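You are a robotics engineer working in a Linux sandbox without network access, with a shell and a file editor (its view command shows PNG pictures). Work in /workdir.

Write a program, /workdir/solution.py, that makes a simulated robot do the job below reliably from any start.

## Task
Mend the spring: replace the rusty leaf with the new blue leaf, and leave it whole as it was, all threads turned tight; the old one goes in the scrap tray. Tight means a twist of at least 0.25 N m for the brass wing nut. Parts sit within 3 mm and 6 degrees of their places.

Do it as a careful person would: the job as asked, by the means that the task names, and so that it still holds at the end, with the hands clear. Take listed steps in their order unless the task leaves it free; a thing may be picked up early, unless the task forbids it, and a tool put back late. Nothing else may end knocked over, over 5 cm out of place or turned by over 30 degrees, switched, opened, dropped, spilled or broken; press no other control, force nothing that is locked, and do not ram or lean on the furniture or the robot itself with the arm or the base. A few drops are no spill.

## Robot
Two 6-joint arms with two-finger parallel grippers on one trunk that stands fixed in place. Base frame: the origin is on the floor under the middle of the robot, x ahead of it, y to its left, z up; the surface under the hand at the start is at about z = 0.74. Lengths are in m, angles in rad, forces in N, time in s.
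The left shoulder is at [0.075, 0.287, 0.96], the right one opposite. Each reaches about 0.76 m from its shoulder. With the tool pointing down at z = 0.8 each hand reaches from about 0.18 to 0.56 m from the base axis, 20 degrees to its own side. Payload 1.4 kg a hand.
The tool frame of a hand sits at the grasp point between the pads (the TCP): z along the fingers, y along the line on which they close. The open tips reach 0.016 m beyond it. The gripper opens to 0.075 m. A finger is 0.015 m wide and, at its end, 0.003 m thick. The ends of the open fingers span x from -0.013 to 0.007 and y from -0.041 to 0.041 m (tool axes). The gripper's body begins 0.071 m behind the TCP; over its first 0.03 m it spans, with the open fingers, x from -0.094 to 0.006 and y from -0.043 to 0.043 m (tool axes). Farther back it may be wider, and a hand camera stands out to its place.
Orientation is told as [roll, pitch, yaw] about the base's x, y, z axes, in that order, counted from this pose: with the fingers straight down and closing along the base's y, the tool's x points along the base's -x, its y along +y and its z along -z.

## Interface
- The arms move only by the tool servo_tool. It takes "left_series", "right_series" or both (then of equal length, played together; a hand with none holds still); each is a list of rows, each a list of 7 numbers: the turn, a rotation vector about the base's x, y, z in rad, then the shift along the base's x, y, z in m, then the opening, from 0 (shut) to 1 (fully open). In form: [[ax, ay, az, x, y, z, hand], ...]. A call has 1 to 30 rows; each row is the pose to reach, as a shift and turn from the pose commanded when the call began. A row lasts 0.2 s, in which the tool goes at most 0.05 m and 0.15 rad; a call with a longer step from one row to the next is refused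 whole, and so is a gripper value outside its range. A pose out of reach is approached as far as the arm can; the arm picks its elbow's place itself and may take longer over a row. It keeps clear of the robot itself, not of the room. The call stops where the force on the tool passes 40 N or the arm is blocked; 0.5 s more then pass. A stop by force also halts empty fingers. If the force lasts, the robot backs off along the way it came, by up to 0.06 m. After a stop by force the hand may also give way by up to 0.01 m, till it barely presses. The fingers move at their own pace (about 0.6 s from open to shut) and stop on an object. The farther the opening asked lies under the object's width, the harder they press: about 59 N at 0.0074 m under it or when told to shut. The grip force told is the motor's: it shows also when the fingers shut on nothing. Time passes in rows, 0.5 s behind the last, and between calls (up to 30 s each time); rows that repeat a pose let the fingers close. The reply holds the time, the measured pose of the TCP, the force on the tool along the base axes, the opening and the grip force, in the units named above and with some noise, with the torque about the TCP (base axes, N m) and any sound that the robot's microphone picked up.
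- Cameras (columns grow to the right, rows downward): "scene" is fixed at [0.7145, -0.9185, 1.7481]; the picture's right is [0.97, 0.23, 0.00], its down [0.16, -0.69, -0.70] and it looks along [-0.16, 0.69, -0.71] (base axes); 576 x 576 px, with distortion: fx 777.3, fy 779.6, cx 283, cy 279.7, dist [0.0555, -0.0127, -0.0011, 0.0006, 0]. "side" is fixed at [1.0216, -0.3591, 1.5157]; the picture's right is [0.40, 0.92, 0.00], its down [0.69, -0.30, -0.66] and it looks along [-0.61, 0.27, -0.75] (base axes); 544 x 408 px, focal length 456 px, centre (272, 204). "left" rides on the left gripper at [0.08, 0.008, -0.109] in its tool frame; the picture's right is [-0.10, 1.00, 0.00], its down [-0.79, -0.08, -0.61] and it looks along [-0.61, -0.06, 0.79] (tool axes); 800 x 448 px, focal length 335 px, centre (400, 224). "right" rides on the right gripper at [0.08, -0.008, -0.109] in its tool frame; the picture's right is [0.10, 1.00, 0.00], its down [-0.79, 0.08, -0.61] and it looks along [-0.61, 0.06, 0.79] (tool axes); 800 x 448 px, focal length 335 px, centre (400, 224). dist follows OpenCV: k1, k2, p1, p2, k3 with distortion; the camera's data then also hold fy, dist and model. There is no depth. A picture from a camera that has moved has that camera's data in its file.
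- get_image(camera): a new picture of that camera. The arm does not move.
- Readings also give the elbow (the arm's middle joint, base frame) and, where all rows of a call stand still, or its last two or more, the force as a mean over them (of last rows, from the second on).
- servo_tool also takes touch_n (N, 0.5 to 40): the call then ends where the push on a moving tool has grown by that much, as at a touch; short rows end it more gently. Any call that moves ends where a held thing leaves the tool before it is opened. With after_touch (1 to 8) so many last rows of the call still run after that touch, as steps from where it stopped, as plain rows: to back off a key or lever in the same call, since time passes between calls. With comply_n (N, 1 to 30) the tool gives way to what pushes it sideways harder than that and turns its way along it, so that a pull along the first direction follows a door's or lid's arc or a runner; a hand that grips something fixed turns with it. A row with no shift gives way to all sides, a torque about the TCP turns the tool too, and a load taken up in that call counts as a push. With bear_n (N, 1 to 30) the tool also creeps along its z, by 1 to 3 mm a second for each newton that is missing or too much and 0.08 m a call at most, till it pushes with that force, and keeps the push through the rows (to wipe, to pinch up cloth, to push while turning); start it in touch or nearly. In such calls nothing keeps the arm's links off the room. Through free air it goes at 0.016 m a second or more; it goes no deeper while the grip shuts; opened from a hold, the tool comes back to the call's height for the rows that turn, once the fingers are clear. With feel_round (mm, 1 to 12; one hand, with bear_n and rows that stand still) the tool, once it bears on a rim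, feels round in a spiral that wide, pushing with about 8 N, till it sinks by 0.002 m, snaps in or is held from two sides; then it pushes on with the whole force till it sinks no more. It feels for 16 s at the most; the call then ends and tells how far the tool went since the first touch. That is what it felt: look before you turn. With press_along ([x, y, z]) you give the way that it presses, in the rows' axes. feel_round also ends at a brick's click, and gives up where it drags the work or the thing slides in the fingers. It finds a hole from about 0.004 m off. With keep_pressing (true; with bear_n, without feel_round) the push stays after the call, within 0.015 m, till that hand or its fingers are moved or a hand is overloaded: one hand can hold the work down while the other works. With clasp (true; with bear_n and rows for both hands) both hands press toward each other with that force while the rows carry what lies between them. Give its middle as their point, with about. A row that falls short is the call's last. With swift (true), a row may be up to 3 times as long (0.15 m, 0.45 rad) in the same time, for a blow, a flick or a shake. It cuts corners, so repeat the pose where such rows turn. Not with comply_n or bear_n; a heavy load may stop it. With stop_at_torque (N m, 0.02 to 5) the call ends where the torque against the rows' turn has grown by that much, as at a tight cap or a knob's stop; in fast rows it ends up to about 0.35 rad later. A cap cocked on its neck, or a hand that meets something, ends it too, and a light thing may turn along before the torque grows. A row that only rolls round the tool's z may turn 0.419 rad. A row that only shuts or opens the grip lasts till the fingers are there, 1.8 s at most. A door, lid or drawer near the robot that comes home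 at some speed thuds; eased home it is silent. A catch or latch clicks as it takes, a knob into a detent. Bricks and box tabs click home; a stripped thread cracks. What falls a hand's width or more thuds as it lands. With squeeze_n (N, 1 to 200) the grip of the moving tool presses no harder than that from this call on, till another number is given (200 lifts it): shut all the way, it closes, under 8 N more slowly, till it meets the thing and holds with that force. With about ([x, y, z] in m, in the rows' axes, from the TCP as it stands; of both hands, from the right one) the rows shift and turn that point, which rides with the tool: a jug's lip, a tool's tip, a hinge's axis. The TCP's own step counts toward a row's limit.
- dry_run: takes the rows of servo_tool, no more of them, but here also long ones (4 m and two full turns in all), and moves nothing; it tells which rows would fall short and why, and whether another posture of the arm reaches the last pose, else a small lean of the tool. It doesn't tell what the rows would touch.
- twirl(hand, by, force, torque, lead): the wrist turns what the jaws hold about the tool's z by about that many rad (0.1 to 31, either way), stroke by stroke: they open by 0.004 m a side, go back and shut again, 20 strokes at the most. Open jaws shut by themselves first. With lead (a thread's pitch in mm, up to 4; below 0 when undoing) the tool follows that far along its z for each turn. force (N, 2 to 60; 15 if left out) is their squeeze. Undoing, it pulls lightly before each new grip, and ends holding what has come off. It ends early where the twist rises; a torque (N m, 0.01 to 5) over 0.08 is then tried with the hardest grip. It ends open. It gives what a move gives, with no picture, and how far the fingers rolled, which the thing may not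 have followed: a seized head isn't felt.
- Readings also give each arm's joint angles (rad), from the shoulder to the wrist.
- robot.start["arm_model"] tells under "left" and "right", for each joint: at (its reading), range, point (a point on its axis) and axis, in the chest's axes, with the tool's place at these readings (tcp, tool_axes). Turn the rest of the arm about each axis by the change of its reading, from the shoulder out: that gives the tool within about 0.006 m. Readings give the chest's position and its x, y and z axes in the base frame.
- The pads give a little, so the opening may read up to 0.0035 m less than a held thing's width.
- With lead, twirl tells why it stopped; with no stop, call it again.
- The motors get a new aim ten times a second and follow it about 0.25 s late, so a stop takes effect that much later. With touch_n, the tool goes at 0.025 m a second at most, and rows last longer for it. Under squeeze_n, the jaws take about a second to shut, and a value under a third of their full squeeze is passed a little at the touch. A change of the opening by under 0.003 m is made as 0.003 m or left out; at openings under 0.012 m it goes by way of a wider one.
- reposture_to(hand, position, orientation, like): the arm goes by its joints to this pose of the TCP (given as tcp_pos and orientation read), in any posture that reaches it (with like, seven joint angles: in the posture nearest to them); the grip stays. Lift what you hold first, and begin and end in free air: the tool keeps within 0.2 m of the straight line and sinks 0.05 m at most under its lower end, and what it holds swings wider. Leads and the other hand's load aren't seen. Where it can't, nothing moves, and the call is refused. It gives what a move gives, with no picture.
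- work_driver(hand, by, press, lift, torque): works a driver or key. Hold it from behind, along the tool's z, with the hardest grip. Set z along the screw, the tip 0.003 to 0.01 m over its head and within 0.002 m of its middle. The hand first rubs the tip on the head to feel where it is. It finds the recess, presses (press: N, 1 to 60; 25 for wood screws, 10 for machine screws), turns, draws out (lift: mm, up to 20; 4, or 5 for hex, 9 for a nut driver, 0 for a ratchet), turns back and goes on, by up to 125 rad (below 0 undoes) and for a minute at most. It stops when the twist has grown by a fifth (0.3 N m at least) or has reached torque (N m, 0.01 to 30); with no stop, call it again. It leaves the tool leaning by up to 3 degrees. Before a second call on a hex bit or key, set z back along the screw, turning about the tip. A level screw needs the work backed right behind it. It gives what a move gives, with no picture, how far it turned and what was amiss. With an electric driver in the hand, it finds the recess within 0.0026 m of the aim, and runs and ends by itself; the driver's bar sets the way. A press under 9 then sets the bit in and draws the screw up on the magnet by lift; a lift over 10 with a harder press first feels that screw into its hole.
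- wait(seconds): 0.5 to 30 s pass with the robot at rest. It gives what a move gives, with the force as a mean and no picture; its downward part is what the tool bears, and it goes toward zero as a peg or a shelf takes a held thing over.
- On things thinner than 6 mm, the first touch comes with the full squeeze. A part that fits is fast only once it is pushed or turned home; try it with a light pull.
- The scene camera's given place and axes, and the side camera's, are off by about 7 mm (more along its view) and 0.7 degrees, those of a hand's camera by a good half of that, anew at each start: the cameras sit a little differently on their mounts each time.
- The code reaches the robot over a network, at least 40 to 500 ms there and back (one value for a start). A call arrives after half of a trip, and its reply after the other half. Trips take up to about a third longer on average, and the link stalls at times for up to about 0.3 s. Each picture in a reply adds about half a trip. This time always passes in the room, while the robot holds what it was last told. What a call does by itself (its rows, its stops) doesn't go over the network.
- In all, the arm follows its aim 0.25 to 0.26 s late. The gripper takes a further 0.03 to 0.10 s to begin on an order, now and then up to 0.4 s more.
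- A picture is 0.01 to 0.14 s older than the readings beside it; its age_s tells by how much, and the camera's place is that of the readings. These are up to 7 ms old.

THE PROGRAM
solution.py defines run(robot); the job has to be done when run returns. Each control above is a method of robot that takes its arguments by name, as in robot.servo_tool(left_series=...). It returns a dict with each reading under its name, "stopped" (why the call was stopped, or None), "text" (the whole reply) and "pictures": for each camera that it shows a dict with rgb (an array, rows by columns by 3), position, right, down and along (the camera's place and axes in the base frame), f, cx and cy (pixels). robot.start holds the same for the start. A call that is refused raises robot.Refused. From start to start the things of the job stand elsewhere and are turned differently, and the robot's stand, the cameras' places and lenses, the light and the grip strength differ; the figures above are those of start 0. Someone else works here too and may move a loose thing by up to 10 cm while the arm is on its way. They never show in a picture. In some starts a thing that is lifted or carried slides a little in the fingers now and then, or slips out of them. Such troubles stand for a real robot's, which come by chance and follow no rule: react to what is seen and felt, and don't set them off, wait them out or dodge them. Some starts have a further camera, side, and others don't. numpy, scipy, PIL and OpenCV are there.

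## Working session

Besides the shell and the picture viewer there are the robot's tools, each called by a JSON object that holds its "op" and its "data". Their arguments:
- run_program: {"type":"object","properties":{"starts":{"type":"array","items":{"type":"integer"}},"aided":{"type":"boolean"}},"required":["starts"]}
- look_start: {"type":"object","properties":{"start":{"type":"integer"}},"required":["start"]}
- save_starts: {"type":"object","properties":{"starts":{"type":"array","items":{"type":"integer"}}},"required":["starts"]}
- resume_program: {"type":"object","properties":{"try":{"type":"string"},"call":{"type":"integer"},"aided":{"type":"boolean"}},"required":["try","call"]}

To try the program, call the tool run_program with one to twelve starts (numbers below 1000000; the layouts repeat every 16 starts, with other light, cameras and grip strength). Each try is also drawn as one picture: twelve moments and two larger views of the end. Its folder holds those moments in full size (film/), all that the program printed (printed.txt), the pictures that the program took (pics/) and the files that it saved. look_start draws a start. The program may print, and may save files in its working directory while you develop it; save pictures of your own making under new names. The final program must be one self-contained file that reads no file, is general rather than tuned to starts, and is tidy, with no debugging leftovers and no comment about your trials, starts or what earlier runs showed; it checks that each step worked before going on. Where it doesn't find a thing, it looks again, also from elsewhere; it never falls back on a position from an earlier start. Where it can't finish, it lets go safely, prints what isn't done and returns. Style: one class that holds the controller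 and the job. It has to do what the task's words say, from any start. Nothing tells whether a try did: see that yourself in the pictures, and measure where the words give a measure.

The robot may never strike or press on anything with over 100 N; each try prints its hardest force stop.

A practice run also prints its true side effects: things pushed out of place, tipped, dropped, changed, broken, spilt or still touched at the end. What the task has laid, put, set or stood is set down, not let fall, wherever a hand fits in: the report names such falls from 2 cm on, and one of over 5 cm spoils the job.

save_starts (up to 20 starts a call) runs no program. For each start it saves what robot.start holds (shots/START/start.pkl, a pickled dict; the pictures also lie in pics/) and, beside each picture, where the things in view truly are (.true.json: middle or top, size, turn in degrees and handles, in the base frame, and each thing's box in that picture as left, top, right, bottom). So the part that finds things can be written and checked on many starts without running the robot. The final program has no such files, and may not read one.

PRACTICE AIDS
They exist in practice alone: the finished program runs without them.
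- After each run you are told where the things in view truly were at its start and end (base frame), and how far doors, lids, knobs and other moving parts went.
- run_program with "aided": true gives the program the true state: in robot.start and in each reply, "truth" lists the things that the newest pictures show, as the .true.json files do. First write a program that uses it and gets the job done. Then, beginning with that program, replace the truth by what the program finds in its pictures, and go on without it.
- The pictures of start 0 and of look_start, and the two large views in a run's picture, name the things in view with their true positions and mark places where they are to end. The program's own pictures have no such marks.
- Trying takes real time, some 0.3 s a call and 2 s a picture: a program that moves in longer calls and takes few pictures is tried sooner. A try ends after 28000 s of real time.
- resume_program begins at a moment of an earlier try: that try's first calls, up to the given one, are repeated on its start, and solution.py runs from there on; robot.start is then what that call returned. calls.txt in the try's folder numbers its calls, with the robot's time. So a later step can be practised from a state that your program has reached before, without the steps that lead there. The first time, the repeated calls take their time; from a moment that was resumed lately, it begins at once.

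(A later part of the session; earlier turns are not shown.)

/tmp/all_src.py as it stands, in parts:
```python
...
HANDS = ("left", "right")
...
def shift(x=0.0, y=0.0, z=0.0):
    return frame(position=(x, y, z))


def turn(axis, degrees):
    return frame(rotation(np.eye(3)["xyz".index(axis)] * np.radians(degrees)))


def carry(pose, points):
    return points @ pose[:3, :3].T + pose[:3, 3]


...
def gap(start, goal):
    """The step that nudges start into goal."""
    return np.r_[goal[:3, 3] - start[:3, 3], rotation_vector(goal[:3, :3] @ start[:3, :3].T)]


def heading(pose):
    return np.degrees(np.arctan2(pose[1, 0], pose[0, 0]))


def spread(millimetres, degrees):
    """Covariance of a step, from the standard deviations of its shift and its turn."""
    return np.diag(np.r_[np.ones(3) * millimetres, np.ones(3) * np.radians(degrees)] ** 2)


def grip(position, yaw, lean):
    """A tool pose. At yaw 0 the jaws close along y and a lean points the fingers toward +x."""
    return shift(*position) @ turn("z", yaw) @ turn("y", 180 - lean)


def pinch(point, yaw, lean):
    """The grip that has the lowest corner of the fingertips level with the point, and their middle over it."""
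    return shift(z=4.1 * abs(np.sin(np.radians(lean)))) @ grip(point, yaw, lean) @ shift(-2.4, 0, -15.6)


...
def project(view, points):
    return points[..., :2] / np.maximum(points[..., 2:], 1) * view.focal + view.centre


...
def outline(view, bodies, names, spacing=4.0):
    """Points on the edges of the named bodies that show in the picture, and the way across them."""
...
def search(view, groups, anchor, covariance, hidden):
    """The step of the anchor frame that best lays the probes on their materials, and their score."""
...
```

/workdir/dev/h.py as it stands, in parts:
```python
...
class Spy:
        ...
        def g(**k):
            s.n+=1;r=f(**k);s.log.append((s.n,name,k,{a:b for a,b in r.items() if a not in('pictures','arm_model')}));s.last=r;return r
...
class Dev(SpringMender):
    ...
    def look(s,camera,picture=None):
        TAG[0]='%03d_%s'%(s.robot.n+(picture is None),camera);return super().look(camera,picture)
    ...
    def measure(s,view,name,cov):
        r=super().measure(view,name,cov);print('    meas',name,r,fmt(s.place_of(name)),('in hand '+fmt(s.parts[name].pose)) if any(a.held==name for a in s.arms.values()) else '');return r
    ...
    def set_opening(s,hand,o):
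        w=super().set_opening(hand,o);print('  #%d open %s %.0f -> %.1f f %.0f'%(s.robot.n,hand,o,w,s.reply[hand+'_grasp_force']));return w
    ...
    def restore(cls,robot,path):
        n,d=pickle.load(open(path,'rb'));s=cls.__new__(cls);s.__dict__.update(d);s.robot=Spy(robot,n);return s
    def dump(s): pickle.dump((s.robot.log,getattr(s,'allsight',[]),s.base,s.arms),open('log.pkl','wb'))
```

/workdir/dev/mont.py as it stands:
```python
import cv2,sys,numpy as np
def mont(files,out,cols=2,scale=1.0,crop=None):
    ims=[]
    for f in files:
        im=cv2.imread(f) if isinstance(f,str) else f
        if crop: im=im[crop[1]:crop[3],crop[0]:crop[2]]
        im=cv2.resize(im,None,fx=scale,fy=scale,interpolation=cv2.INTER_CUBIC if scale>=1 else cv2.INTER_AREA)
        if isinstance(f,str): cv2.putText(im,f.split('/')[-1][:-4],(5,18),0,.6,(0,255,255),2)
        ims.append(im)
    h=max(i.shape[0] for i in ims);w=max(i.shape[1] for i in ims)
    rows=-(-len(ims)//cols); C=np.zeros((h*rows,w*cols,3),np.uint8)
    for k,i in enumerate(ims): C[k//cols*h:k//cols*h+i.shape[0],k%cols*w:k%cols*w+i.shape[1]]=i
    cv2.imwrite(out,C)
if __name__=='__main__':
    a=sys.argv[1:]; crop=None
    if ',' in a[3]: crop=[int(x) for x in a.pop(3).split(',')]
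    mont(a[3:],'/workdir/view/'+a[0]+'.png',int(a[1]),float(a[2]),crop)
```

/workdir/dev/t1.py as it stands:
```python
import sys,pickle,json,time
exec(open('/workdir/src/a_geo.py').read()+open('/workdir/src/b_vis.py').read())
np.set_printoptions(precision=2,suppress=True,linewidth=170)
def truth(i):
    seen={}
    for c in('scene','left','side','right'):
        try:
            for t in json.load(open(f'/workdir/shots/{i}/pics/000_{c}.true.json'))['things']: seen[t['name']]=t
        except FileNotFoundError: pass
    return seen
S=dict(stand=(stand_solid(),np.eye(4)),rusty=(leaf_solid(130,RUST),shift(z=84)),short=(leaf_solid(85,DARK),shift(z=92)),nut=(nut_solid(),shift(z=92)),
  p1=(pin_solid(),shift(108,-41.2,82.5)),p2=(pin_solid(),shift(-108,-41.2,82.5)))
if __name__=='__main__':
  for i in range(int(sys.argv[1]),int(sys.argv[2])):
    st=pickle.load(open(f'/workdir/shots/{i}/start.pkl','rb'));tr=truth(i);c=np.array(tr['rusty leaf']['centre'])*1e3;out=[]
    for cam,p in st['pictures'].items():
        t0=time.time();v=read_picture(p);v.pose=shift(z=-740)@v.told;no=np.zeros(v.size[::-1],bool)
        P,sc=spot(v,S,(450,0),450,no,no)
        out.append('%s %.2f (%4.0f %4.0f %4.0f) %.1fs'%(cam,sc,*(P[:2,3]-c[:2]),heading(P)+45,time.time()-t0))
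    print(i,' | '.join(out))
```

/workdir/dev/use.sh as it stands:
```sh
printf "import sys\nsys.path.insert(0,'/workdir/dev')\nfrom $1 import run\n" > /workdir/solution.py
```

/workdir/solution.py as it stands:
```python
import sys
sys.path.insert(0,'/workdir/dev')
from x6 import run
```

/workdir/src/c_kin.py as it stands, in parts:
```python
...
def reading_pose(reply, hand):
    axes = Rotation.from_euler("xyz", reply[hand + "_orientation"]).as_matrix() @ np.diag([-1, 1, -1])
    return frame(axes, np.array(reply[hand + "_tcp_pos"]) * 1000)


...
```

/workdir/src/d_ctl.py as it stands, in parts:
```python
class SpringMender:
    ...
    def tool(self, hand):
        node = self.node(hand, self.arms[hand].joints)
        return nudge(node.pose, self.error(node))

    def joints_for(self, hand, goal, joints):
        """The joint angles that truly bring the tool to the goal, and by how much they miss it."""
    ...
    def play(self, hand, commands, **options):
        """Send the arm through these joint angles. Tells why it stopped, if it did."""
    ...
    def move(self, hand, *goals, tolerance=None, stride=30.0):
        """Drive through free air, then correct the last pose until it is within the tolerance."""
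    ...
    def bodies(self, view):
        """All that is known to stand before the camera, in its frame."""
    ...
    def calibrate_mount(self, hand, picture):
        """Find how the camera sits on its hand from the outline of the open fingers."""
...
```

```bash
cd /workdir; python - <<'E'
import pickle
log=pickle.load(open('runs/014_start8/log.pkl','rb'))[0]
for n,name,k,r in log:
    if name=='servo_tool' and n>=10:
        print(n,[l for l in r['text'].split('\n') if not l.startswith(('left_','right_','chest','time'))],r['stopped'],[k for k in r if not k.startswith(('left_','right_'))]);print('   ',r['left_tcp_pos'],r['left_orientation'],r['left_joint angles'],len(k['left_series']),[round(x,3) for x in k['left_series'][-1]])
E
head -30 runs/014_start8/printed.txt | cut -c1-170
```

```text
10 ["left joints allow a turn about the tool's z of: [0.0, -0.524]"] None ['stopped', 'text', 'time', "left joints allow a turn about the tool's z of", 'chest position', 'chest axes', 'truth']
    [0.2764, 0.1918, 0.7725] [0.103, -0.438, 0.743] [0.602, 0.284, 0.0, 2.433, 0.431, 2.021, 1.368] 4 [0.019, 0.001, -0.001, -0.001, 0.004, 0.014, 0.0]
12 ["left hand out of reach, approached as far as the arm can: row 2 (row 2: the arm would meet the robot's body; short by 0.009 m and 0.0 rad)", "left joints allow a turn about the tool's z of: [0.0, -0.524]"] None ['stopped', 'text', 'time', 'left hand out of reach, approached as far as the arm can', "left joints allow a turn about the tool's z of", 'chest position', 'chest axes', 'truth']
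    [0.2741, 0.1853, 0.7734] [0.091, -0.441, 0.752] [0.63, 0.281, 0.0, 2.429, 0.44, 2.021, 1.405] 8 [-0.01, 0.004, -0.004, -0.038, -0.039, -0.001, 0.0]
14 ["left hand out of reach, approached as far as the arm can: row 5 (row 5: the arm would meet the robot's body; short by 0.003 m and 0.0 rad)", "left joints allow a turn about the tool's z of: [0.0, -0.524]"] None ['stopped', 'text', 'time', 'left hand out of reach, approached as far as the arm can', "left joints allow a turn about the tool's z of", 'chest position', 'chest axes', 'truth']
    [0.2736, 0.1822, 0.7738] [0.079, -0.428, 0.757] [0.63, 0.278, 0.0, 2.431, 0.435, 2.005, 1.405] 13 [-0.003, 0.008, -0.011, -0.047, -0.042, -0.002, 0.0]
16 ["left hand out of reach, approached as far as the arm can: row 11 (row 11: the arm would meet the robot's body; short by 0.005 m and 0.0 rad)", "left joints allow a turn about the tool's z of: [0.0, -0.524]"] None ['stopped', 'text', 'time', 'left hand out of reach, approached as far as the arm can', "left joints allow a turn about the tool's z of", 'chest position', 'chest axes', 'truth']
    [0.271, 0.1832, 0.7724] [0.079, -0.417, 0.754] [0.625, 0.274, 0.0, 2.442, 0.424, 1.995, 1.396] 20 [-0.0, -0.011, -0.005, -0.055, -0.042, 0.001, 0.0]
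18 ["left joints allow a turn about the tool's z of: [3.491, -0.873]"] None ['stopped', 'text', 'time', "left joints allow a turn about the tool's z of", 'chest position', 'chest axes', 'truth']
    [0.277, 0.1856, 0.7876] [0.035, -0.183, 0.761] [0.445, 0.23, 0.0, 2.398, 0.48, 1.754, 1.206] 5 [-0.129, -0.04, -0.014, 0.06, 0.015, 0.025, 0.0]
20 ["left joints allow a turn about the tool's z of: [3.316, -0.873]", 'stopped in row 7 (left hand): the held thing left the tool; the commanded pose is now the measured one'] stopped in row 7 (left hand): the held thing left the tool; the commanded pose is now the measured one ['stopped', 'text', 'time', "left joints allow a turn about the tool's z of", 'chest position', 'chest axes', 'stopped in row 7 (left hand)', 'truth']
    [0.2794, 0.2102, 0.8238] [0.14, -0.058, 0.716] [0.314, 0.229, 0.0, 2.232, 0.771, 1.691, 1.038] 7 [0.11, -0.02, 0.022, 0.041, 0.049, 0.035, 0.0]
    fit  gripper n 534 score 0.00 agree 0.83 [-0.6 -0.6 0.2 | -0.26 0.39 0.30] 0.1s
    fit  gripper n 568 score 0.00 agree 0.85 [0.5 -1.0 0.1 | -0.51 -0.25 -0.04] 0.1s
    fit 000_right stand n 892 score 0.88 agree 0.90 [4.9 -7.6 -1.1 | -2.24 0.87 -0.29] 0.6s
    fit 000_left stand n 897 score 0.83 agree 0.84 [-4.0 5.5 1.1 | 2.09 1.17 -5.17] 0.5s
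    fit 000_left blue leaf n 165 score 0.98 agree 0.87 [-1.5 -4.4 -4.2 | 1.69 -4.33 1.84] 0.1s
    meas blue leaf True (-89.0 15.0 13.2 | 1.6 -4.4 93.8) 
  #1 t8 r -> (282 -448 260) off [1.9 -1.3 1.2 | -0.27 -0.06 0.06] F [-2. -1. -1.] M [-0.08 -0.03 -0.03] w 75.1 
  #2 t10 l -> (-82 -83 151) off [-0.7 0.3 -2.6 | 0.11 -0.02 -0.01] F [0. 0. 1.] M [-0.06  0.05 -0.03] w 52.2 
    fit 003_left stand n 1555 score 0.88 agree 0.79 [2.2 -4.6 0.5 | 0.51 -0.80 -0.34] 0.7s
    fit 003_left blue leaf n 210 score 0.89 agree 0.87 [7.9 1.9 11.5 | 2.66 1.21 -1.12] 0.1s
    meas blue leaf True (-91.1 21.9 25.3 | 4.3 -3.1 92.7) 
  #4 t13 l -> (-86 -76 50) off [-2.4 0.2 -1.3 | 0.04 0.47 -0.08] F [-4. -1.  2.] M [ 0.01 -0.    0.02] w 52.2 
    fit 005_left stand n 1440 score 0.78 agree 0.70 [-0.8 0.9 -0.3 | -0.24 0.17 0.24] 0.7s
    fit 005_left blue leaf n 257 score 0.86 agree 0.68 [-4.5 0.9 -1.4 | -1.38 0.06 0.62] 0.1s
    meas blue leaf True (-91.9 17.4 23.7 | 2.9 -3.1 93.3) 
  #6 t16 l -> (-86 -81 23) off [-1.1 -1.4 -1.2 | -0.37 0.23 0.12] F [-3.  1.  1.] M [ 0.01 -0.06 -0.03] w 52.2 
  #7 t17 l -> (-86 -81 23) off [-1.2 -0.6 -1.0 | -0.09 0.22 0.00] F [ 2.  0. -1.] M [-0.03 -0.03 -0.03] w 52.2 
  #8 t19 l -> (-86 -81 23) off [-1.0 0.2 -0.8 | -0.14 0.22 0.12] F [ 3. -1. -2.] M [-0.01  0.06  0.03] w 52.2 
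  #9 open left 0 -> 34.8 f 58
== checkpoint a call 9
  #10 t22 l -> (-94 -80 31) off [1.7 -0.3 -0.4 | 0.09 -0.35 -0.10] F [ 1.  0. -5.] M [-0.08 -0.08 -0.07] w 34.8 
    fit 011_left stand n 1290 score 0.85 agree 0.71 [0.3 -1.0 0.7 | 0.23 0.07 -0.11] 0.6s
    fit 011_left blue leaf n 210 score 0.79 agree 0.62 [-1.6 5.7 -2.5 | -1.65 3.26 -1.59] 0.2s
    meas blue leaf True (-96.5 16.2 27.8 | 0.8 0.3 91.9) in hand (-88.0 -2.6 38.6 | 176.0 -23.2 -178.1)
  #12 t24 l -> (-94 -130 31) off [4.3 44.4 -0.2 | 0.10 -0.95 0.29] F [ 2.  1. -5.] M [-0.1  -0.07 -0.02] w 34.8 
    fit 013_left stand n 1264 score 0.85 agree 0.72 [0.3 -0.6 0.4 | -0.01 -0.03 -0.12] 0.6s
    fit 013_left blue leaf n 210 score 0.80 agree 0.51 [2.7 0.5 -0.6 | -1.86 -0.91 -0.04] 0.2s
    meas blue leaf True (-95.0 13.1 28.5 | -1.6 -0.7 92.3) in hand (-90.2 -2.2 40.2 | 174.1 -22.2 -178.1)
  #14 t27 l -> (-94 -180 31) off [5.9 92.3 0.0 | -0.66 -1.52 0.40] F [ 3.  1. -4.] M [-0.02 -0.01  0.03] w 34.8 
    fit 015_left stand n 1273 score 0.86 agree 0.71 [0.5 -0.1 0.0 | -0.02 -0.06 0.03] 0.6s
```

View /workdir/runs/014_start8/film.png

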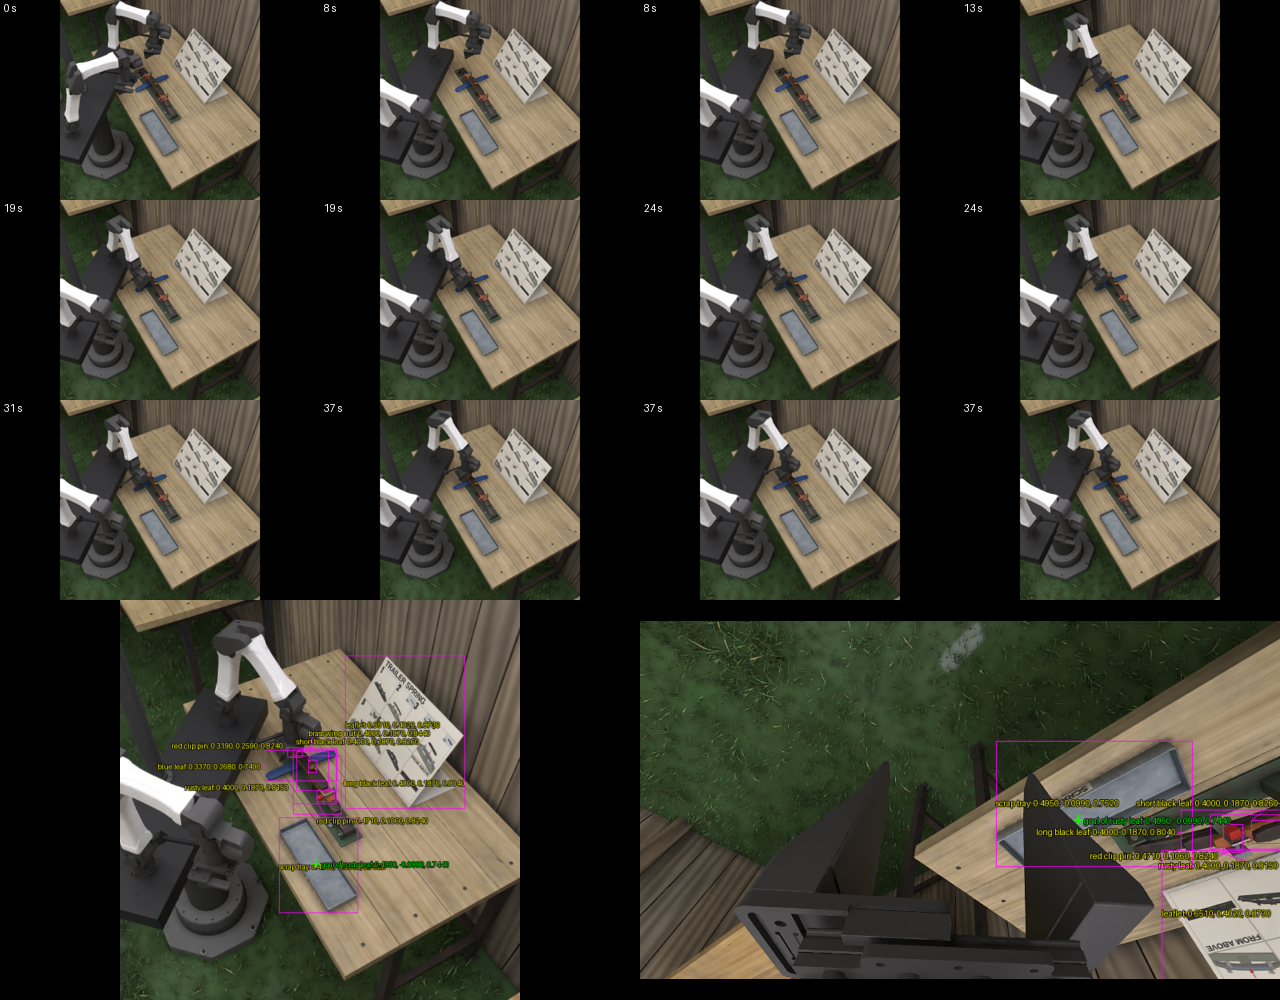

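```bash
cd /workdir; cat > dev/x7.py <<'E'
from h import *
import re
def run(robot):
    s=Dev(Spy(robot));out=[]
    for h in HANDS:
      T0=reading_pose(robot.start,h);sg=1 if h=='left' else -1
      def row(T): g=gap(T0,T);return [*g[3:].tolist(),*(g[:3]/1000).tolist(),.6]
      if h=='left': s.set_opening(h,45)
      cases=[(y,z,yaw,lean) for y in(150,300,420) for z in(765,800,840,900) for yaw,lean in((0,0),(0,20),(45,0),(45,20),(-45,0),(-45,20),(90,10),(-90,10),(-45,35))] if h=='left' else [(y,765,yaw,lean) for y in(50,-100) for yaw,lean in((-45,0),(-45,20),(45,20))]
      for y,z,yaw,lean in cases:
        if h=='left' and y==420 and yaw<-60 or y==150 and yaw>80: continue
        r=robot.dry_run(**{h+'_series':[row(grip((380,y,z),yaw,lean)),row(grip((100,y,z),yaw,lean))]})
        t=r['text'];out.append((h,y,z,yaw,lean,t));print(h,y,z,yaw,lean,t[:400].replace('\n',' / '))
    pickle.dump(out,open('probe.pkl','wb'))
E
sh dev/use.sh x7; python dev/mont.py m 2 0.55 runs/014_start8/ov_00[35]*.jpg runs/014_start8/ov_01[17]*.jpg
```

```text
(no output)
```

{"op": "run_program", "data": {"starts": [8], "aided": true}}

```text
start 8: the program ran to its end; ended at 18 s after 107 calls; force stops 0; side effects: none; picture: runs/015_start8/film.png
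truly, at the start (base frame, m): long black leaf middle [0.4, 0.187, 0.804], turned -45.0 degrees; blue leaf middle [0.348, 0.264, 0.749], turned -133.0 degrees; short black leaf middle [0.4, 0.187, 0.826], turned -45.0 degrees; red clip pin middle [0.318, 0.259, 0.824], turned -45.0 degrees; red clip pin middle [0.471, 0.106, 0.824], turned -45.0 degrees; brass wing nut middle [0.4, 0.187, 0.844], turned -45.0 degrees; rusty leaf middle [0.4, 0.187, 0.815], turned -45.0 degrees; scrap top [0.495, -0.099, 0.744], turned -45.0 degrees; scrap tray middle [0.495, -0.099, 0.752], turned -45.0 degrees; leaflet middle [0.651, 0.402, 0.873], turned -46.0 degrees
truly, at the end (base frame, m): long black leaf middle [0.4, 0.187, 0.804], turned -45.0 degrees; blue leaf middle [0.348, 0.264, 0.749], turned -133.0 degrees; short black leaf middle [0.4, 0.187, 0.826], turned -45.0 degrees; red clip pin middle [0.318, 0.259, 0.824], turned -45.0 degrees; red clip pin middle [0.471, 0.106, 0.824], turned -45.0 degrees; brass wing nut middle [0.4, 0.187, 0.844], turned -45.0 degrees; rusty leaf middle [0.4, 0.187, 0.815], turned -45.0 degrees; scrap top [0.495, -0.099, 0.744], turned -45.0 degrees; scrap tray middle [0.495, -0.099, 0.752], turned -45.0 degrees; leaflet middle [0.651, 0.402, 0.873], turned -46.0 degrees
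the arm would meet the robot's body; short by 0.054 m and 0.0 rad; another posture of the arm reaches the last pose)
left 420 900 45 20 left hand would fall short: row 2 (row 2: the arm would meet the robot's body; short by 0.119 m and 0.0 rad; no clear posture reaches the last pose from here; it does with the tool turned by [-0.175, -0.175, -0.087] rad about the base axes)
left 420 900 -45 0 left hand would fall short: row 2 (row 2: the arm would meet the robot's body; short by 0.009 m and 0.0 rad; no clear posture reaches the last pose from here; it does with the tool turned by [-0.192, 0.192, 0.0] rad about the base axes)
left 420 900 -45 20 left hand would fall short: row 2 (row 2: joint 6 at its end (1 is at the shoulder); short by 0.015 m and 0.0 rad; no clear posture reaches the last pose from here; it does with the tool turned by [0.0, 0.262, -0.07] rad about the base axes)
left 420 900 90 10 left hand would fall short: row 2 (row 2: the arm would meet the robot's body; short by 0.021 m and 0.0 rad; no clear posture reaches the last pose from here; it does with the tool turned by [-0.192, 0.175, 0.035] rad about the base axes)
left 420 900 -45 35 left hand would fall short: row 2 (row 2: joint 6 at its end (1 is at the shoulder); short by 0.066 m and 0.0 rad; no clear posture reaches the last pose from here; it does with the tool turned by [0.052, 0.471, -0.209] rad about the base axes)
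right 50 765 -45 0 right hand would fall short: row 2 (row 2: the arm would meet the robot's body; short by 0.113 m and 0.0 rad; no clear posture reaches the last pose from here)
right 50 765 -45 20 right hand would fall short: row 2 (row 2: the arm would meet the robot's body; short by 0.174 m and 0.0 rad; no clear posture reaches the last pose from here)
right 50 765 45 20 right hand would fall short: row 2 (row 2: the arm would meet the robot's body; short by 0.161 m and 0.0 rad; no clear posture reaches the last pose from here)
right -100 765 -45 0 right hand would fall short: row 2 (row 2: the arm would meet the robot's body; short by 0.113 m and 0.0 rad; no clear posture reaches the last pose from here)
right -100 765 -45 20 right hand would fall short: row 2 (row 2: the arm would meet the robot's body; short by 0.174 m and 0.0 rad; no clear posture reaches the last pose from here)
right -100 765 45 20 right hand would fall short: row 2 (row 2: the arm would meet the robot's body; short by 0.161 m and 0.0 rad; no clear posture reaches the last pose from here)
```

View /workdir/view/m.png

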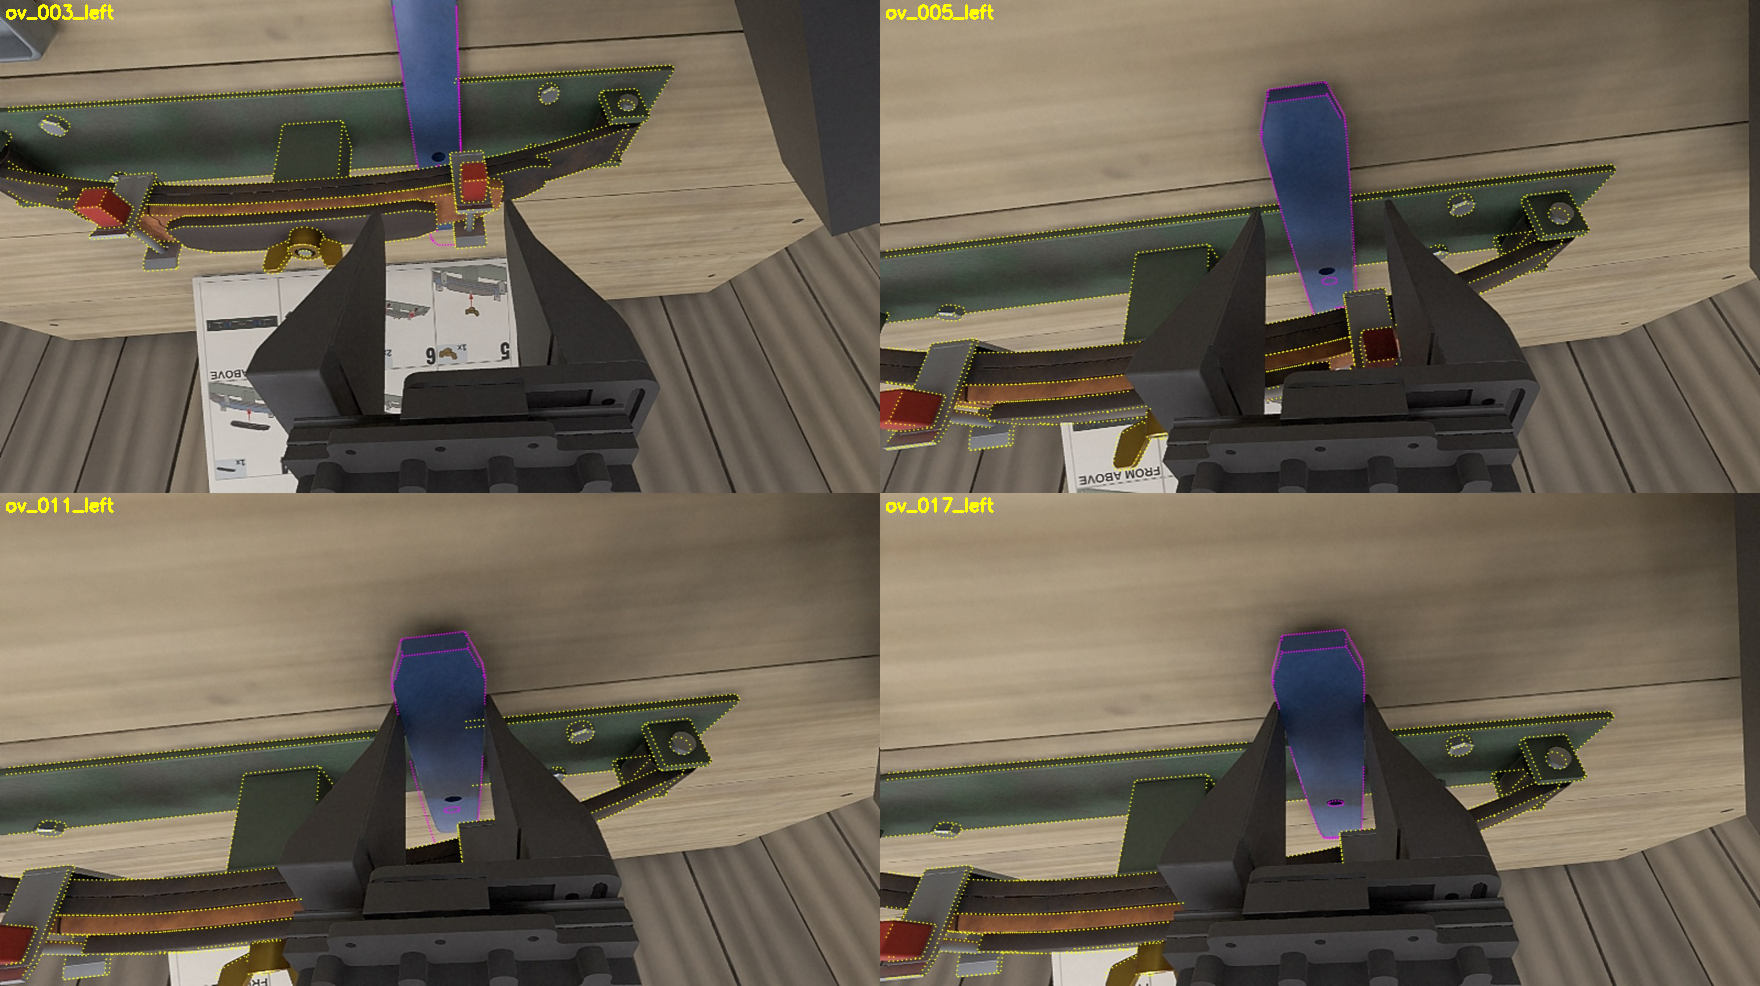

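```bash
cd /workdir; cat > dev/an5.py <<'E'
from h import *
import re
out=pickle.load(open('/workdir/runs/015_start8/probe.pkl','rb'));rows={}
for h,y,z,yaw,lean,t in out:
    m=re.search(r'row 2: ([^;]*); short by ([\d.]+) m',t)
    x=100+float(m[2])*1e3 if m else 100;why=m[1][:5] if m else '-'
    if 'row 1:' in t: why='R1'
    cam=carry(grip((x,y,z),yaw,lean),np.array([80,8 if h=='left' else -8,-109.]))
    rows.setdefault((h,yaw,lean),[]).append('%d/%d:%3d%s(c %3d %3d)'%(y,z,x,'' if why=='the a' else '*',cam[0],cam[2]))
for k,v in rows.items():
    print(k)
    for i in range(0,len(v),4): print('    ',' '.join(v[i:i+4]))
E
cd dev; python an5.py
```

```text
('left', 0, 0)
     150/765:174(c  93 874) 150/800:174(c  93 909) 150/840:172(c  91 949) 150/900:100*(c  19 1009)
     300/765:207(c 126 874) 300/800:215(c 135 909) 300/840:229(c 149 949) 300/900:216(c 136 1009)
     420/765:174(c  93 874) 420/800:174(c  93 909) 420/840:172(c  91 949) 420/900:100*(c  19 1009)
('left', 0, 20)
     150/765:302(c 189 840) 150/800:194(c  81 875) 150/840:178(c  65 915) 150/900:100*(c -12 975)
     300/765:302(c 189 840) 300/800:241(c 128 875) 300/840:254(c 141 915) 300/900:265(c 152 975)
     420/765:302(c 189 840) 420/800:194(c  81 875) 420/840:178(c  65 915) 420/900:100*(c -12 975)
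('left', 45, 0)
     150/765:202(c 139 874) 150/800:202(c 139 909) 150/840:193(c 130 949) 150/900:100*(c  37 1009)
     300/765:202(c 139 874) 300/800:202(c 139 909) 300/840:193(c 130 949) 300/900:162(c  99 1009)
     420/765:188(c 125 874) 420/800:188(c 125 909) 420/840:188(c 125 949) 420/900:154(c  91 1009)
('left', 45, 20)
     150/765:274(c 188 840) 150/800:218(c 132 875) 150/840:198(c 112 915) 150/900:124*(c  38 975)
     300/765:274(c 188 840) 300/800:218(c 132 875) 300/840:198(c 112 915) 300/900:183(c  97 975)
     420/765:274(c 188 840) 420/800:216(c 130 875) 420/840:213(c 127 915) 420/900:219(c 133 975)
('left', -45, 0)
     150/765:204(c 153 874) 150/800:204(c 153 909) 150/840:193(c 142 949) 150/900:100*(c  49 1009)
     300/765:204(c 153 874) 300/800:204(c 153 909) 300/840:193(c 142 949) 300/900:163(c 112 1009)
     420/765:204(c 153 874) 420/800:204(c 153 909) 420/840:193(c 142 949) 420/900:109(c  58 1009)
('left', -45, 20)
     150/765:261(c 187 840) 150/800:218(c 144 875) 150/840:198(c 124 915) 150/900:191(c 117 975)
     300/765:261(c 187 840) 300/800:218(c 144 875) 300/840:198(c 124 915) 300/900:183(c 109 975)
     420/765:217(c 143 840) 420/800:217(c 143 875) 420/840:198(c 124 915) 420/900:115*(c  41 975)
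('left', -90, 10)
     150/765:211(c 219 858) 150/800:211(c 219 893) 150/840:194(c 202 933) 150/900:100*(c 108 993)
     300/765:211(c 219 858) 300/800:211(c 219 893) 300/840:194(c 202 933) 300/900:176(c 184 993)
('left', -45, 35)
     150/765:275(c 190 808) 150/800:275(c 190 843) 150/840:213(c 128 883) 150/900:225(c 140 943)
     300/765:275(c 190 808) 300/800:275(c 190 843) 300/840:207(c 122 883) 300/900:189(c 104 943)
     420/765:229(c 144 808) 420/800:229(c 144 843) 420/840:207(c 122 883) 420/900:166*(c  81 943)
('left', 90, 10)
     300/765:211(c 203 858) 300/800:210(c 202 893) 300/840:194(c 186 933) 300/900:176(c 168 993)
     420/765:211(c 203 858) 420/800:210(c 202 893) 420/840:194(c 186 933) 420/900:121(c 113 993)
('right', -45, 0)
     50/765:213(c 150 874) -100/765:213(c 150 874)
('right', -45, 20)
     50/765:274(c 188 840) -100/765:274(c 188 840)
('right', 45, 20)
     50/765:261(c 187 840) -100/765:261(c 187 840)
```

```bash
cd /workdir; cat > dev/x8.py <<'E'
from h import *
def run(robot):
    s=Dev.restore(robot,'/workdir/runs/014_start8/cp_a.pkl');h='left';arm=s.arms[h];b=s.parts['blue leaf']
    def tr():
        r=s.robot.get_image(camera='scene');print([t for t in r['truth'] if t['name'] in('blue leaf','leaflet')] if isinstance(r['truth'],list) else r['truth'])
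    try:
        T=s.tool(h);arm.load=5.6
        s.move(h,shift(0,0,10)@T,stride=8);tr()
        s.move(h,shift(0,0,20)@T,stride=8);tr()
        s.robot.wait(seconds=20);tr()
        s.move(h,shift(12,0,20)@T@turn('z',-12),stride=8);tr();s.look(h)
    finally: s.dump()
E
sh dev/use.sh x8; grep -l leaflet shots/*/pics/*.true.json | head -3; python - <<'E'
import json,glob,numpy as np
for i in range(16):
    d={}
    for f in glob.glob(f'/workdir/shots/{i}/pics/*.true.json'):
        for t in json.load(open(f))['things']: d[t['name']]=t
    if 'leaflet' in d:
        t=d['leaflet'];c=(np.array(t['centre'])-d['rusty leaf']['centre'])[:2]*1e3;print(i,((c[0]-c[1])*.7071).round(),((c[0]+c[1])*.7071).round(),t['size'],t['yaw'],t.get('tilt'),t.get('foot_top_z'))
E
```

```text
shots/1/pics/000_left.true.json
shots/1/pics/000_right.true.json
shots/1/pics/000_scene.true.json
1 -24.0 249.0 [0.42, 0.193, 0.265] -63.0 0 [0.74, 1.005]
2 -38.0 181.0 [0.42, 0.193, 0.265] -56.0 0 [0.74, 1.005]
3 -98.0 226.0 [0.42, 0.193, 0.265] -66.0 0 [0.74, 1.005]
4 17.0 304.0 [0.42, 0.193, 0.265] -35.0 0 [0.74, 1.005]
5 -102.0 279.0 [0.42, 0.193, 0.265] -43.0 0 [0.74, 1.005]
6 127.0 171.0 [0.42, 0.193, 0.265] -49.0 0 [0.74, 1.005]
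7 -6.0 258.0 [0.42, 0.193, 0.265] -46.0 0 [0.74, 1.005]
8 25.0 330.0 [0.42, 0.193, 0.265] -46.0 0 [0.74, 1.005]
9 -57.0 214.0 [0.42, 0.193, 0.265] -25.0 0 [0.74, 1.005]
10 -63.0 238.0 [0.42, 0.193, 0.265] -45.0 0 [0.74, 1.005]
11 -86.0 214.0 [0.42, 0.193, 0.265] -65.0 0 [0.74, 1.005]
12 -5.0 275.0 [0.42, 0.193, 0.265] -53.0 0 [0.74, 1.005]
13 -90.0 224.0 [0.42, 0.193, 0.265] -25.0 0 [0.74, 1.005]
14 -41.0 277.0 [0.42, 0.193, 0.265] -51.0 0 [0.74, 1.005]
```

{"op": "resume_program", "data": {"try": "014_start8", "call": 9, "aided": true}}

```text
start 8: the program ran to its end; ended at 47 s after 9 calls; force stops 0; side effects: sp mid is still touched; picture: runs/016_start8/film.png
truly, at the start (base frame, m): long black leaf middle [0.4, 0.187, 0.804], turned -45.0 degrees; blue leaf middle [0.348, 0.264, 0.749], turned -133.0 degrees; short black leaf middle [0.4, 0.187, 0.826], turned -45.0 degrees; red clip pin middle [0.318, 0.259, 0.824], turned -45.0 degrees; red clip pin middle [0.471, 0.106, 0.824], turned -45.0 degrees; brass wing nut middle [0.4, 0.187, 0.844], turned -45.0 degrees; rusty leaf middle [0.4, 0.187, 0.815], turned -45.0 degrees; scrap top [0.495, -0.099, 0.744], turned -45.0 degrees; scrap tray middle [0.495, -0.099, 0.752], turned -45.0 degrees; leaflet middle [0.651, 0.402, 0.873], turned -46.0 degrees
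truly, at the end (base frame, m): long black leaf middle [0.4, 0.187, 0.804], turned -45.0 degrees; blue leaf middle [0.342, 0.269, 0.763], turned -121.0 degrees; short black leaf middle [0.4, 0.187, 0.826], turned -45.0 degrees; red clip pin middle [0.318, 0.259, 0.824], turned -43.0 degrees; red clip pin middle [0.471, 0.106, 0.824], turned -45.0 degrees; brass wing nut middle [0.4, 0.187, 0.844], turned -45.0 degrees; rusty leaf middle [0.4, 0.187, 0.815], turned -45.0 degrees; scrap top [0.495, -0.099, 0.744], turned -45.0 degrees; scrap tray middle [0.495, -0.099, 0.752], turned -45.0 degrees; leaflet middle [0.651, 0.402, 0.873], turned -46.0 degrees
  #10 t22 l -> (-94 -80 33) off [2.9 0.2 2.1 | 0.14 -0.46 -0.31] F [ 0. -0. -6.] M [-0.13 -0.05  0.  ] w 34.8 
[{'name': 'blue leaf', 'centre': [0.344, 0.27, 0.756], 'size': [0.26, 0.035, 0.017], 'yaw': -132.0, 'tilt': 3, 'foot_top_z': [0.74, 0.771]}, {'name': 'leaflet', 'centre': [0.651, 0.402, 0.873], 'size': [0.42, 0.193, 0.265], 'yaw': -46.0, 'tilt': 0, 'foot_top_z': [0.74, 1.005]}]
  #12 t24 l -> (-94 -80 43) off [4.7 0.7 2.7 | 0.29 -0.95 -0.07] F [-3.  1. -5.] M [-0.13 -0.05 -0.07] w 34.8 
[{'name': 'blue leaf', 'centre': [0.345, 0.269, 0.762], 'size': [0.26, 0.035, 0.017], 'yaw': -131.0, 'tilt': 6, 'foot_top_z': [0.74, 0.784]}, {'name': 'leaflet', 'centre': [0.651, 0.402, 0.873], 'size': [0.42, 0.193, 0.265], 'yaw': -46.0, 'tilt': 0, 'foot_top_z': [0.74, 1.005]}]
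[{'name': 'blue leaf', 'centre': [0.345, 0.269, 0.762], 'size': [0.26, 0.035, 0.017], 'yaw': -131.0, 'tilt': 6, 'foot_top_z': [0.74, 0.785]}, {'name': 'leaflet', 'centre': [0.651, 0.402, 0.873], 'size': [0.42, 0.193, 0.265], 'yaw': -46.0, 'tilt': 0, 'foot_top_z': [0.74, 1.005]}]
  #16 t46 l -> (-82 -80 43) off [7.2 1.3 3.8 | 0.42 -1.42 -0.66] F [-1.  1. -2.] M [-0.08  0.04 -0.23] w 34.8 
[{'name': 'blue leaf', 'centre': [0.342, 0.269, 0.763], 'size': [0.26, 0.035, 0.017], 'yaw': -121.0, 'tilt': 7, 'foot_top_z': [0.74, 0.786]}, {'name': 'leaflet', 'centre': [0.651, 0.402, 0.873], 'size': [0.42, 0.193, 0.265], 'yaw': -46.0, 'tilt': 0, 'foot_top_z': [0.74, 1.005]}]
    fit 018_left stand n 1405 score 0.79 agree 0.73 [0.4 -1.2 0.7 | 0.09 0.01 -0.09] 0.6s
```

```bash
cd /workdir; cat > dev/x9.py <<'E'
from h import *
def run(robot):
    s=Dev.restore(robot,'/workdir/runs/013_start0/cp_i.pkl');h='left';arm=s.arms[h];nut=s.parts['nut']
    def G(yaw,z): return shift(z=z)@turn('z',yaw)@pinch((0,0,2.5),0,15)
    y0=heading(s.tool(h)@inv(G(0,0)));print(y0);nut.pose=shift(z=92)@turn('z',75)
    try:
        for d in(2,4,6,8,10,13,16,20,25,30,40,50):
            s.play(h,[s.joints_for(h,G(y0-d,91.5),arm.joints)[0]]*5);r=s.reply
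            print(d,'hand %.1f'%heading(s.tool(h)@inv(G(0,0))),r['left_moment'],[l for l in r['text'].split('\n') if not l.startswith(('left_','right_','chest','time','left joints'))],arm.width)
            v=s.look(h);s.measure(v,'nut',spread((.2,.2,1.5),(.5,.5,10)))
    finally: s.dump()
E
sh dev/use.sh x9; cat > dev/t3.py <<'E'
from h import *
import t1,io,contextlib
from mont import mont
os.chdir('/tmp/t2');ims=[]
for i,c in((0,'left'),(4,'right'),(8,'right'),(3,'left')):
    st=pickle.load(open(f'/workdir/shots/{i}/start.pkl','rb'));tr=t1.truth(i);W=shift(*np.array(tr['rusty leaf']['centre'][:2])*1e3,740)@turn('z',-45)
    s=Dev(Spy(SimpleNamespace(start=st),i));P=st['pictures'];s.base=inv(W);s.calibrate_mount(c,P[c]);v=s.look(c,P[c])
    s.parts['tray'].pose=inv(W)@shift(*np.array(tr['scrap tray']['centre'][:2])*1e3,740)@turn('z',tr['scrap tray']['yaw'])
    q=project(v,outline(v,s.bodies(v),['tray'],3)[0]);im=cv2.resize(v.rgb[:,:,::-1],None,fx=3,fy=3,interpolation=cv2.INTER_CUBIC)
    for p in q: cv2.circle(im,tuple(((p+.5)*3).astype(int)),1,(0,0,255),-1)
    a=np.clip((q.min(0)*3-40).astype(int),0,None);ims.append(im[a[1]:a[1]+560,a[0]:a[0]+800])
mont(ims,'/workdir/view/m.png',2)
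E
cd dev; python t3.py >/dev/null
```

```text
(no output)
```

{"op": "resume_program", "data": {"try": "013_start0", "call": 380, "aided": true}}

```text
start 0: the program crashed; ended at 829 s after 21 calls; force stops 0; side effects: sp nut is still touched; picture: runs/017_start0/film.png
truly, at the start (base frame, m): long black leaf middle [0.47, 0.046, 0.804], turned -45.0 degrees; blue leaf middle [0.281, 0.096, 0.749], turned -50.0 degrees; short black leaf middle [0.47, 0.046, 0.826], turned -45.0 degrees; red clip pin middle [0.389, 0.118, 0.824], turned -45.0 degrees; red clip pin middle [0.542, -0.035, 0.824], turned -45.0 degrees; brass wing nut middle [0.47, 0.046, 0.844], turned -45.0 degrees; rusty leaf middle [0.47, 0.046, 0.815], turned -45.0 degrees; scrap top [0.566, -0.24, 0.744], turned -45.0 degrees; scrap tray middle [0.566, -0.24, 0.752], turned -45.0 degrees
truly, at the end (base frame, m): long black leaf middle [0.47, 0.046, 0.804], turned -45.0 degrees; blue leaf middle [0.281, 0.096, 0.749], turned -50.0 degrees; short black leaf middle [0.471, 0.047, 0.826], turned -45.0 degrees; red clip pin middle [0.37, -0.012, 0.747], turned -45.0 degrees; red clip pin middle [0.542, -0.035, 0.824], turned -45.0 degrees; brass wing nut middle [0.47, 0.046, 0.844], turned -160.0 degrees; rusty leaf middle [0.47, 0.046, 0.815], turned -45.0 degrees; scrap top [0.566, -0.24, 0.744], turned -45.0 degrees; leaflet middle [0.69, 0.267, 0.873], turned -39.0 degrees; scrap tray middle [0.566, -0.24, 0.752], turned -45.0 degrees
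.3 91.7 | -0.1 -0.4 74.0) 
13 hand 49.7 [-0.1, 0.02, 0.47] [] 19.8
    fit 392_left stand n 1378 score 0.88 agree 0.74 [0.1 -0.6 0.3 | 0.02 0.04 -0.00] 0.6s
    fit 392_left nut n 146 score 0.92 agree 0.81 [0.0 -0.1 -0.1 | 0.05 -0.07 -0.25] 0.1s
    meas nut True (0.4 0.3 91.6 | -0.1 -0.5 73.8) 
16 hand 47.3 [-0.12, -0.02, 0.63] [] 19.8
    fit 394_left stand n 1345 score 0.88 agree 0.76 [-0.2 -0.4 0.4 | 0.01 -0.00 -0.05] 0.7s
    fit 394_left nut n 142 score 0.92 agree 0.85 [-0.0 0.1 0.1 | -0.29 -0.18 -0.45] 0.1s
    meas nut True (0.3 0.3 91.7 | -0.4 -0.7 73.3) 
20 hand 44.4 [-0.14, -0.34, 0.82] [] 19.900000000000002
    fit 396_left stand n 1322 score 0.89 agree 0.78 [0.4 -0.3 0.1 | -0.04 0.02 -0.05] 0.7s
    fit 396_left nut n 129 score 0.90 agree 0.84 [-0.0 -0.0 -0.1 | 0.08 0.08 -1.35] 0.1s
    meas nut True (0.3 0.2 91.6 | -0.3 -0.6 72.0) 
25 hand 40.5 [-0.31, -0.36, 0.95] [] 19.900000000000002
    fit 398_left stand n 1281 score 0.87 agree 0.78 [0.0 -0.5 -0.0 | 0.07 0.07 -0.06] 0.7s
    fit 398_left nut n 126 score 0.91 agree 0.83 [0.0 0.1 -0.2 | -0.13 -0.04 -3.42] 0.1s
    meas nut True (0.3 0.3 91.4 | -0.4 -0.6 68.6) 
30 hand 36.3 [-0.29, -0.41, 1.04] [] 20.2
    fit 400_left stand n 1193 score 0.86 agree 0.77 [0.3 -0.3 0.3 | 0.11 0.09 -0.06] 0.6s
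    fit 400_left nut n 127 score 0.93 agree 0.86 [0.1 -0.0 -0.1 | -0.11 0.11 -2.95] 0.1s
    meas nut True (0.3 0.3 91.2 | -0.4 -0.6 65.6) 
Traceback (most recent call last):
  File "/workdir/dev/x9.py", line 8, in run
    s.play(h,[s.joints_for(h,G(y0-d,91.5),arm.joints)[0]]*5);r=s.reply
    ~~~~~~^^^^^^^^^^^^^^^^^^^^^^^^^^^^^^^^^^^^^^^^^^^^^^^^^^
  File "/tmp/all_src.py", line 630, in play
    self.take_readings(self.robot.servo_tool(**{hand + "_series": rows}, **options))
                       ~~~~~~~~~~~~~~~~~~~~~^^^^^^^^^^^^^^^^^^^^^^^^^^^^^^^^^^^^^^^
  File "/workdir/dev/h.py", line 30, in g
    s.n+=1;r=f(**k);s.log.append((s.n,name,k,{a:b for a,b in r.items() if a not in('pictures','arm_model')}));s.last=r;return r
             ~^^^^^
Refused: row 1 steps farther than a row can; nothing moved
```

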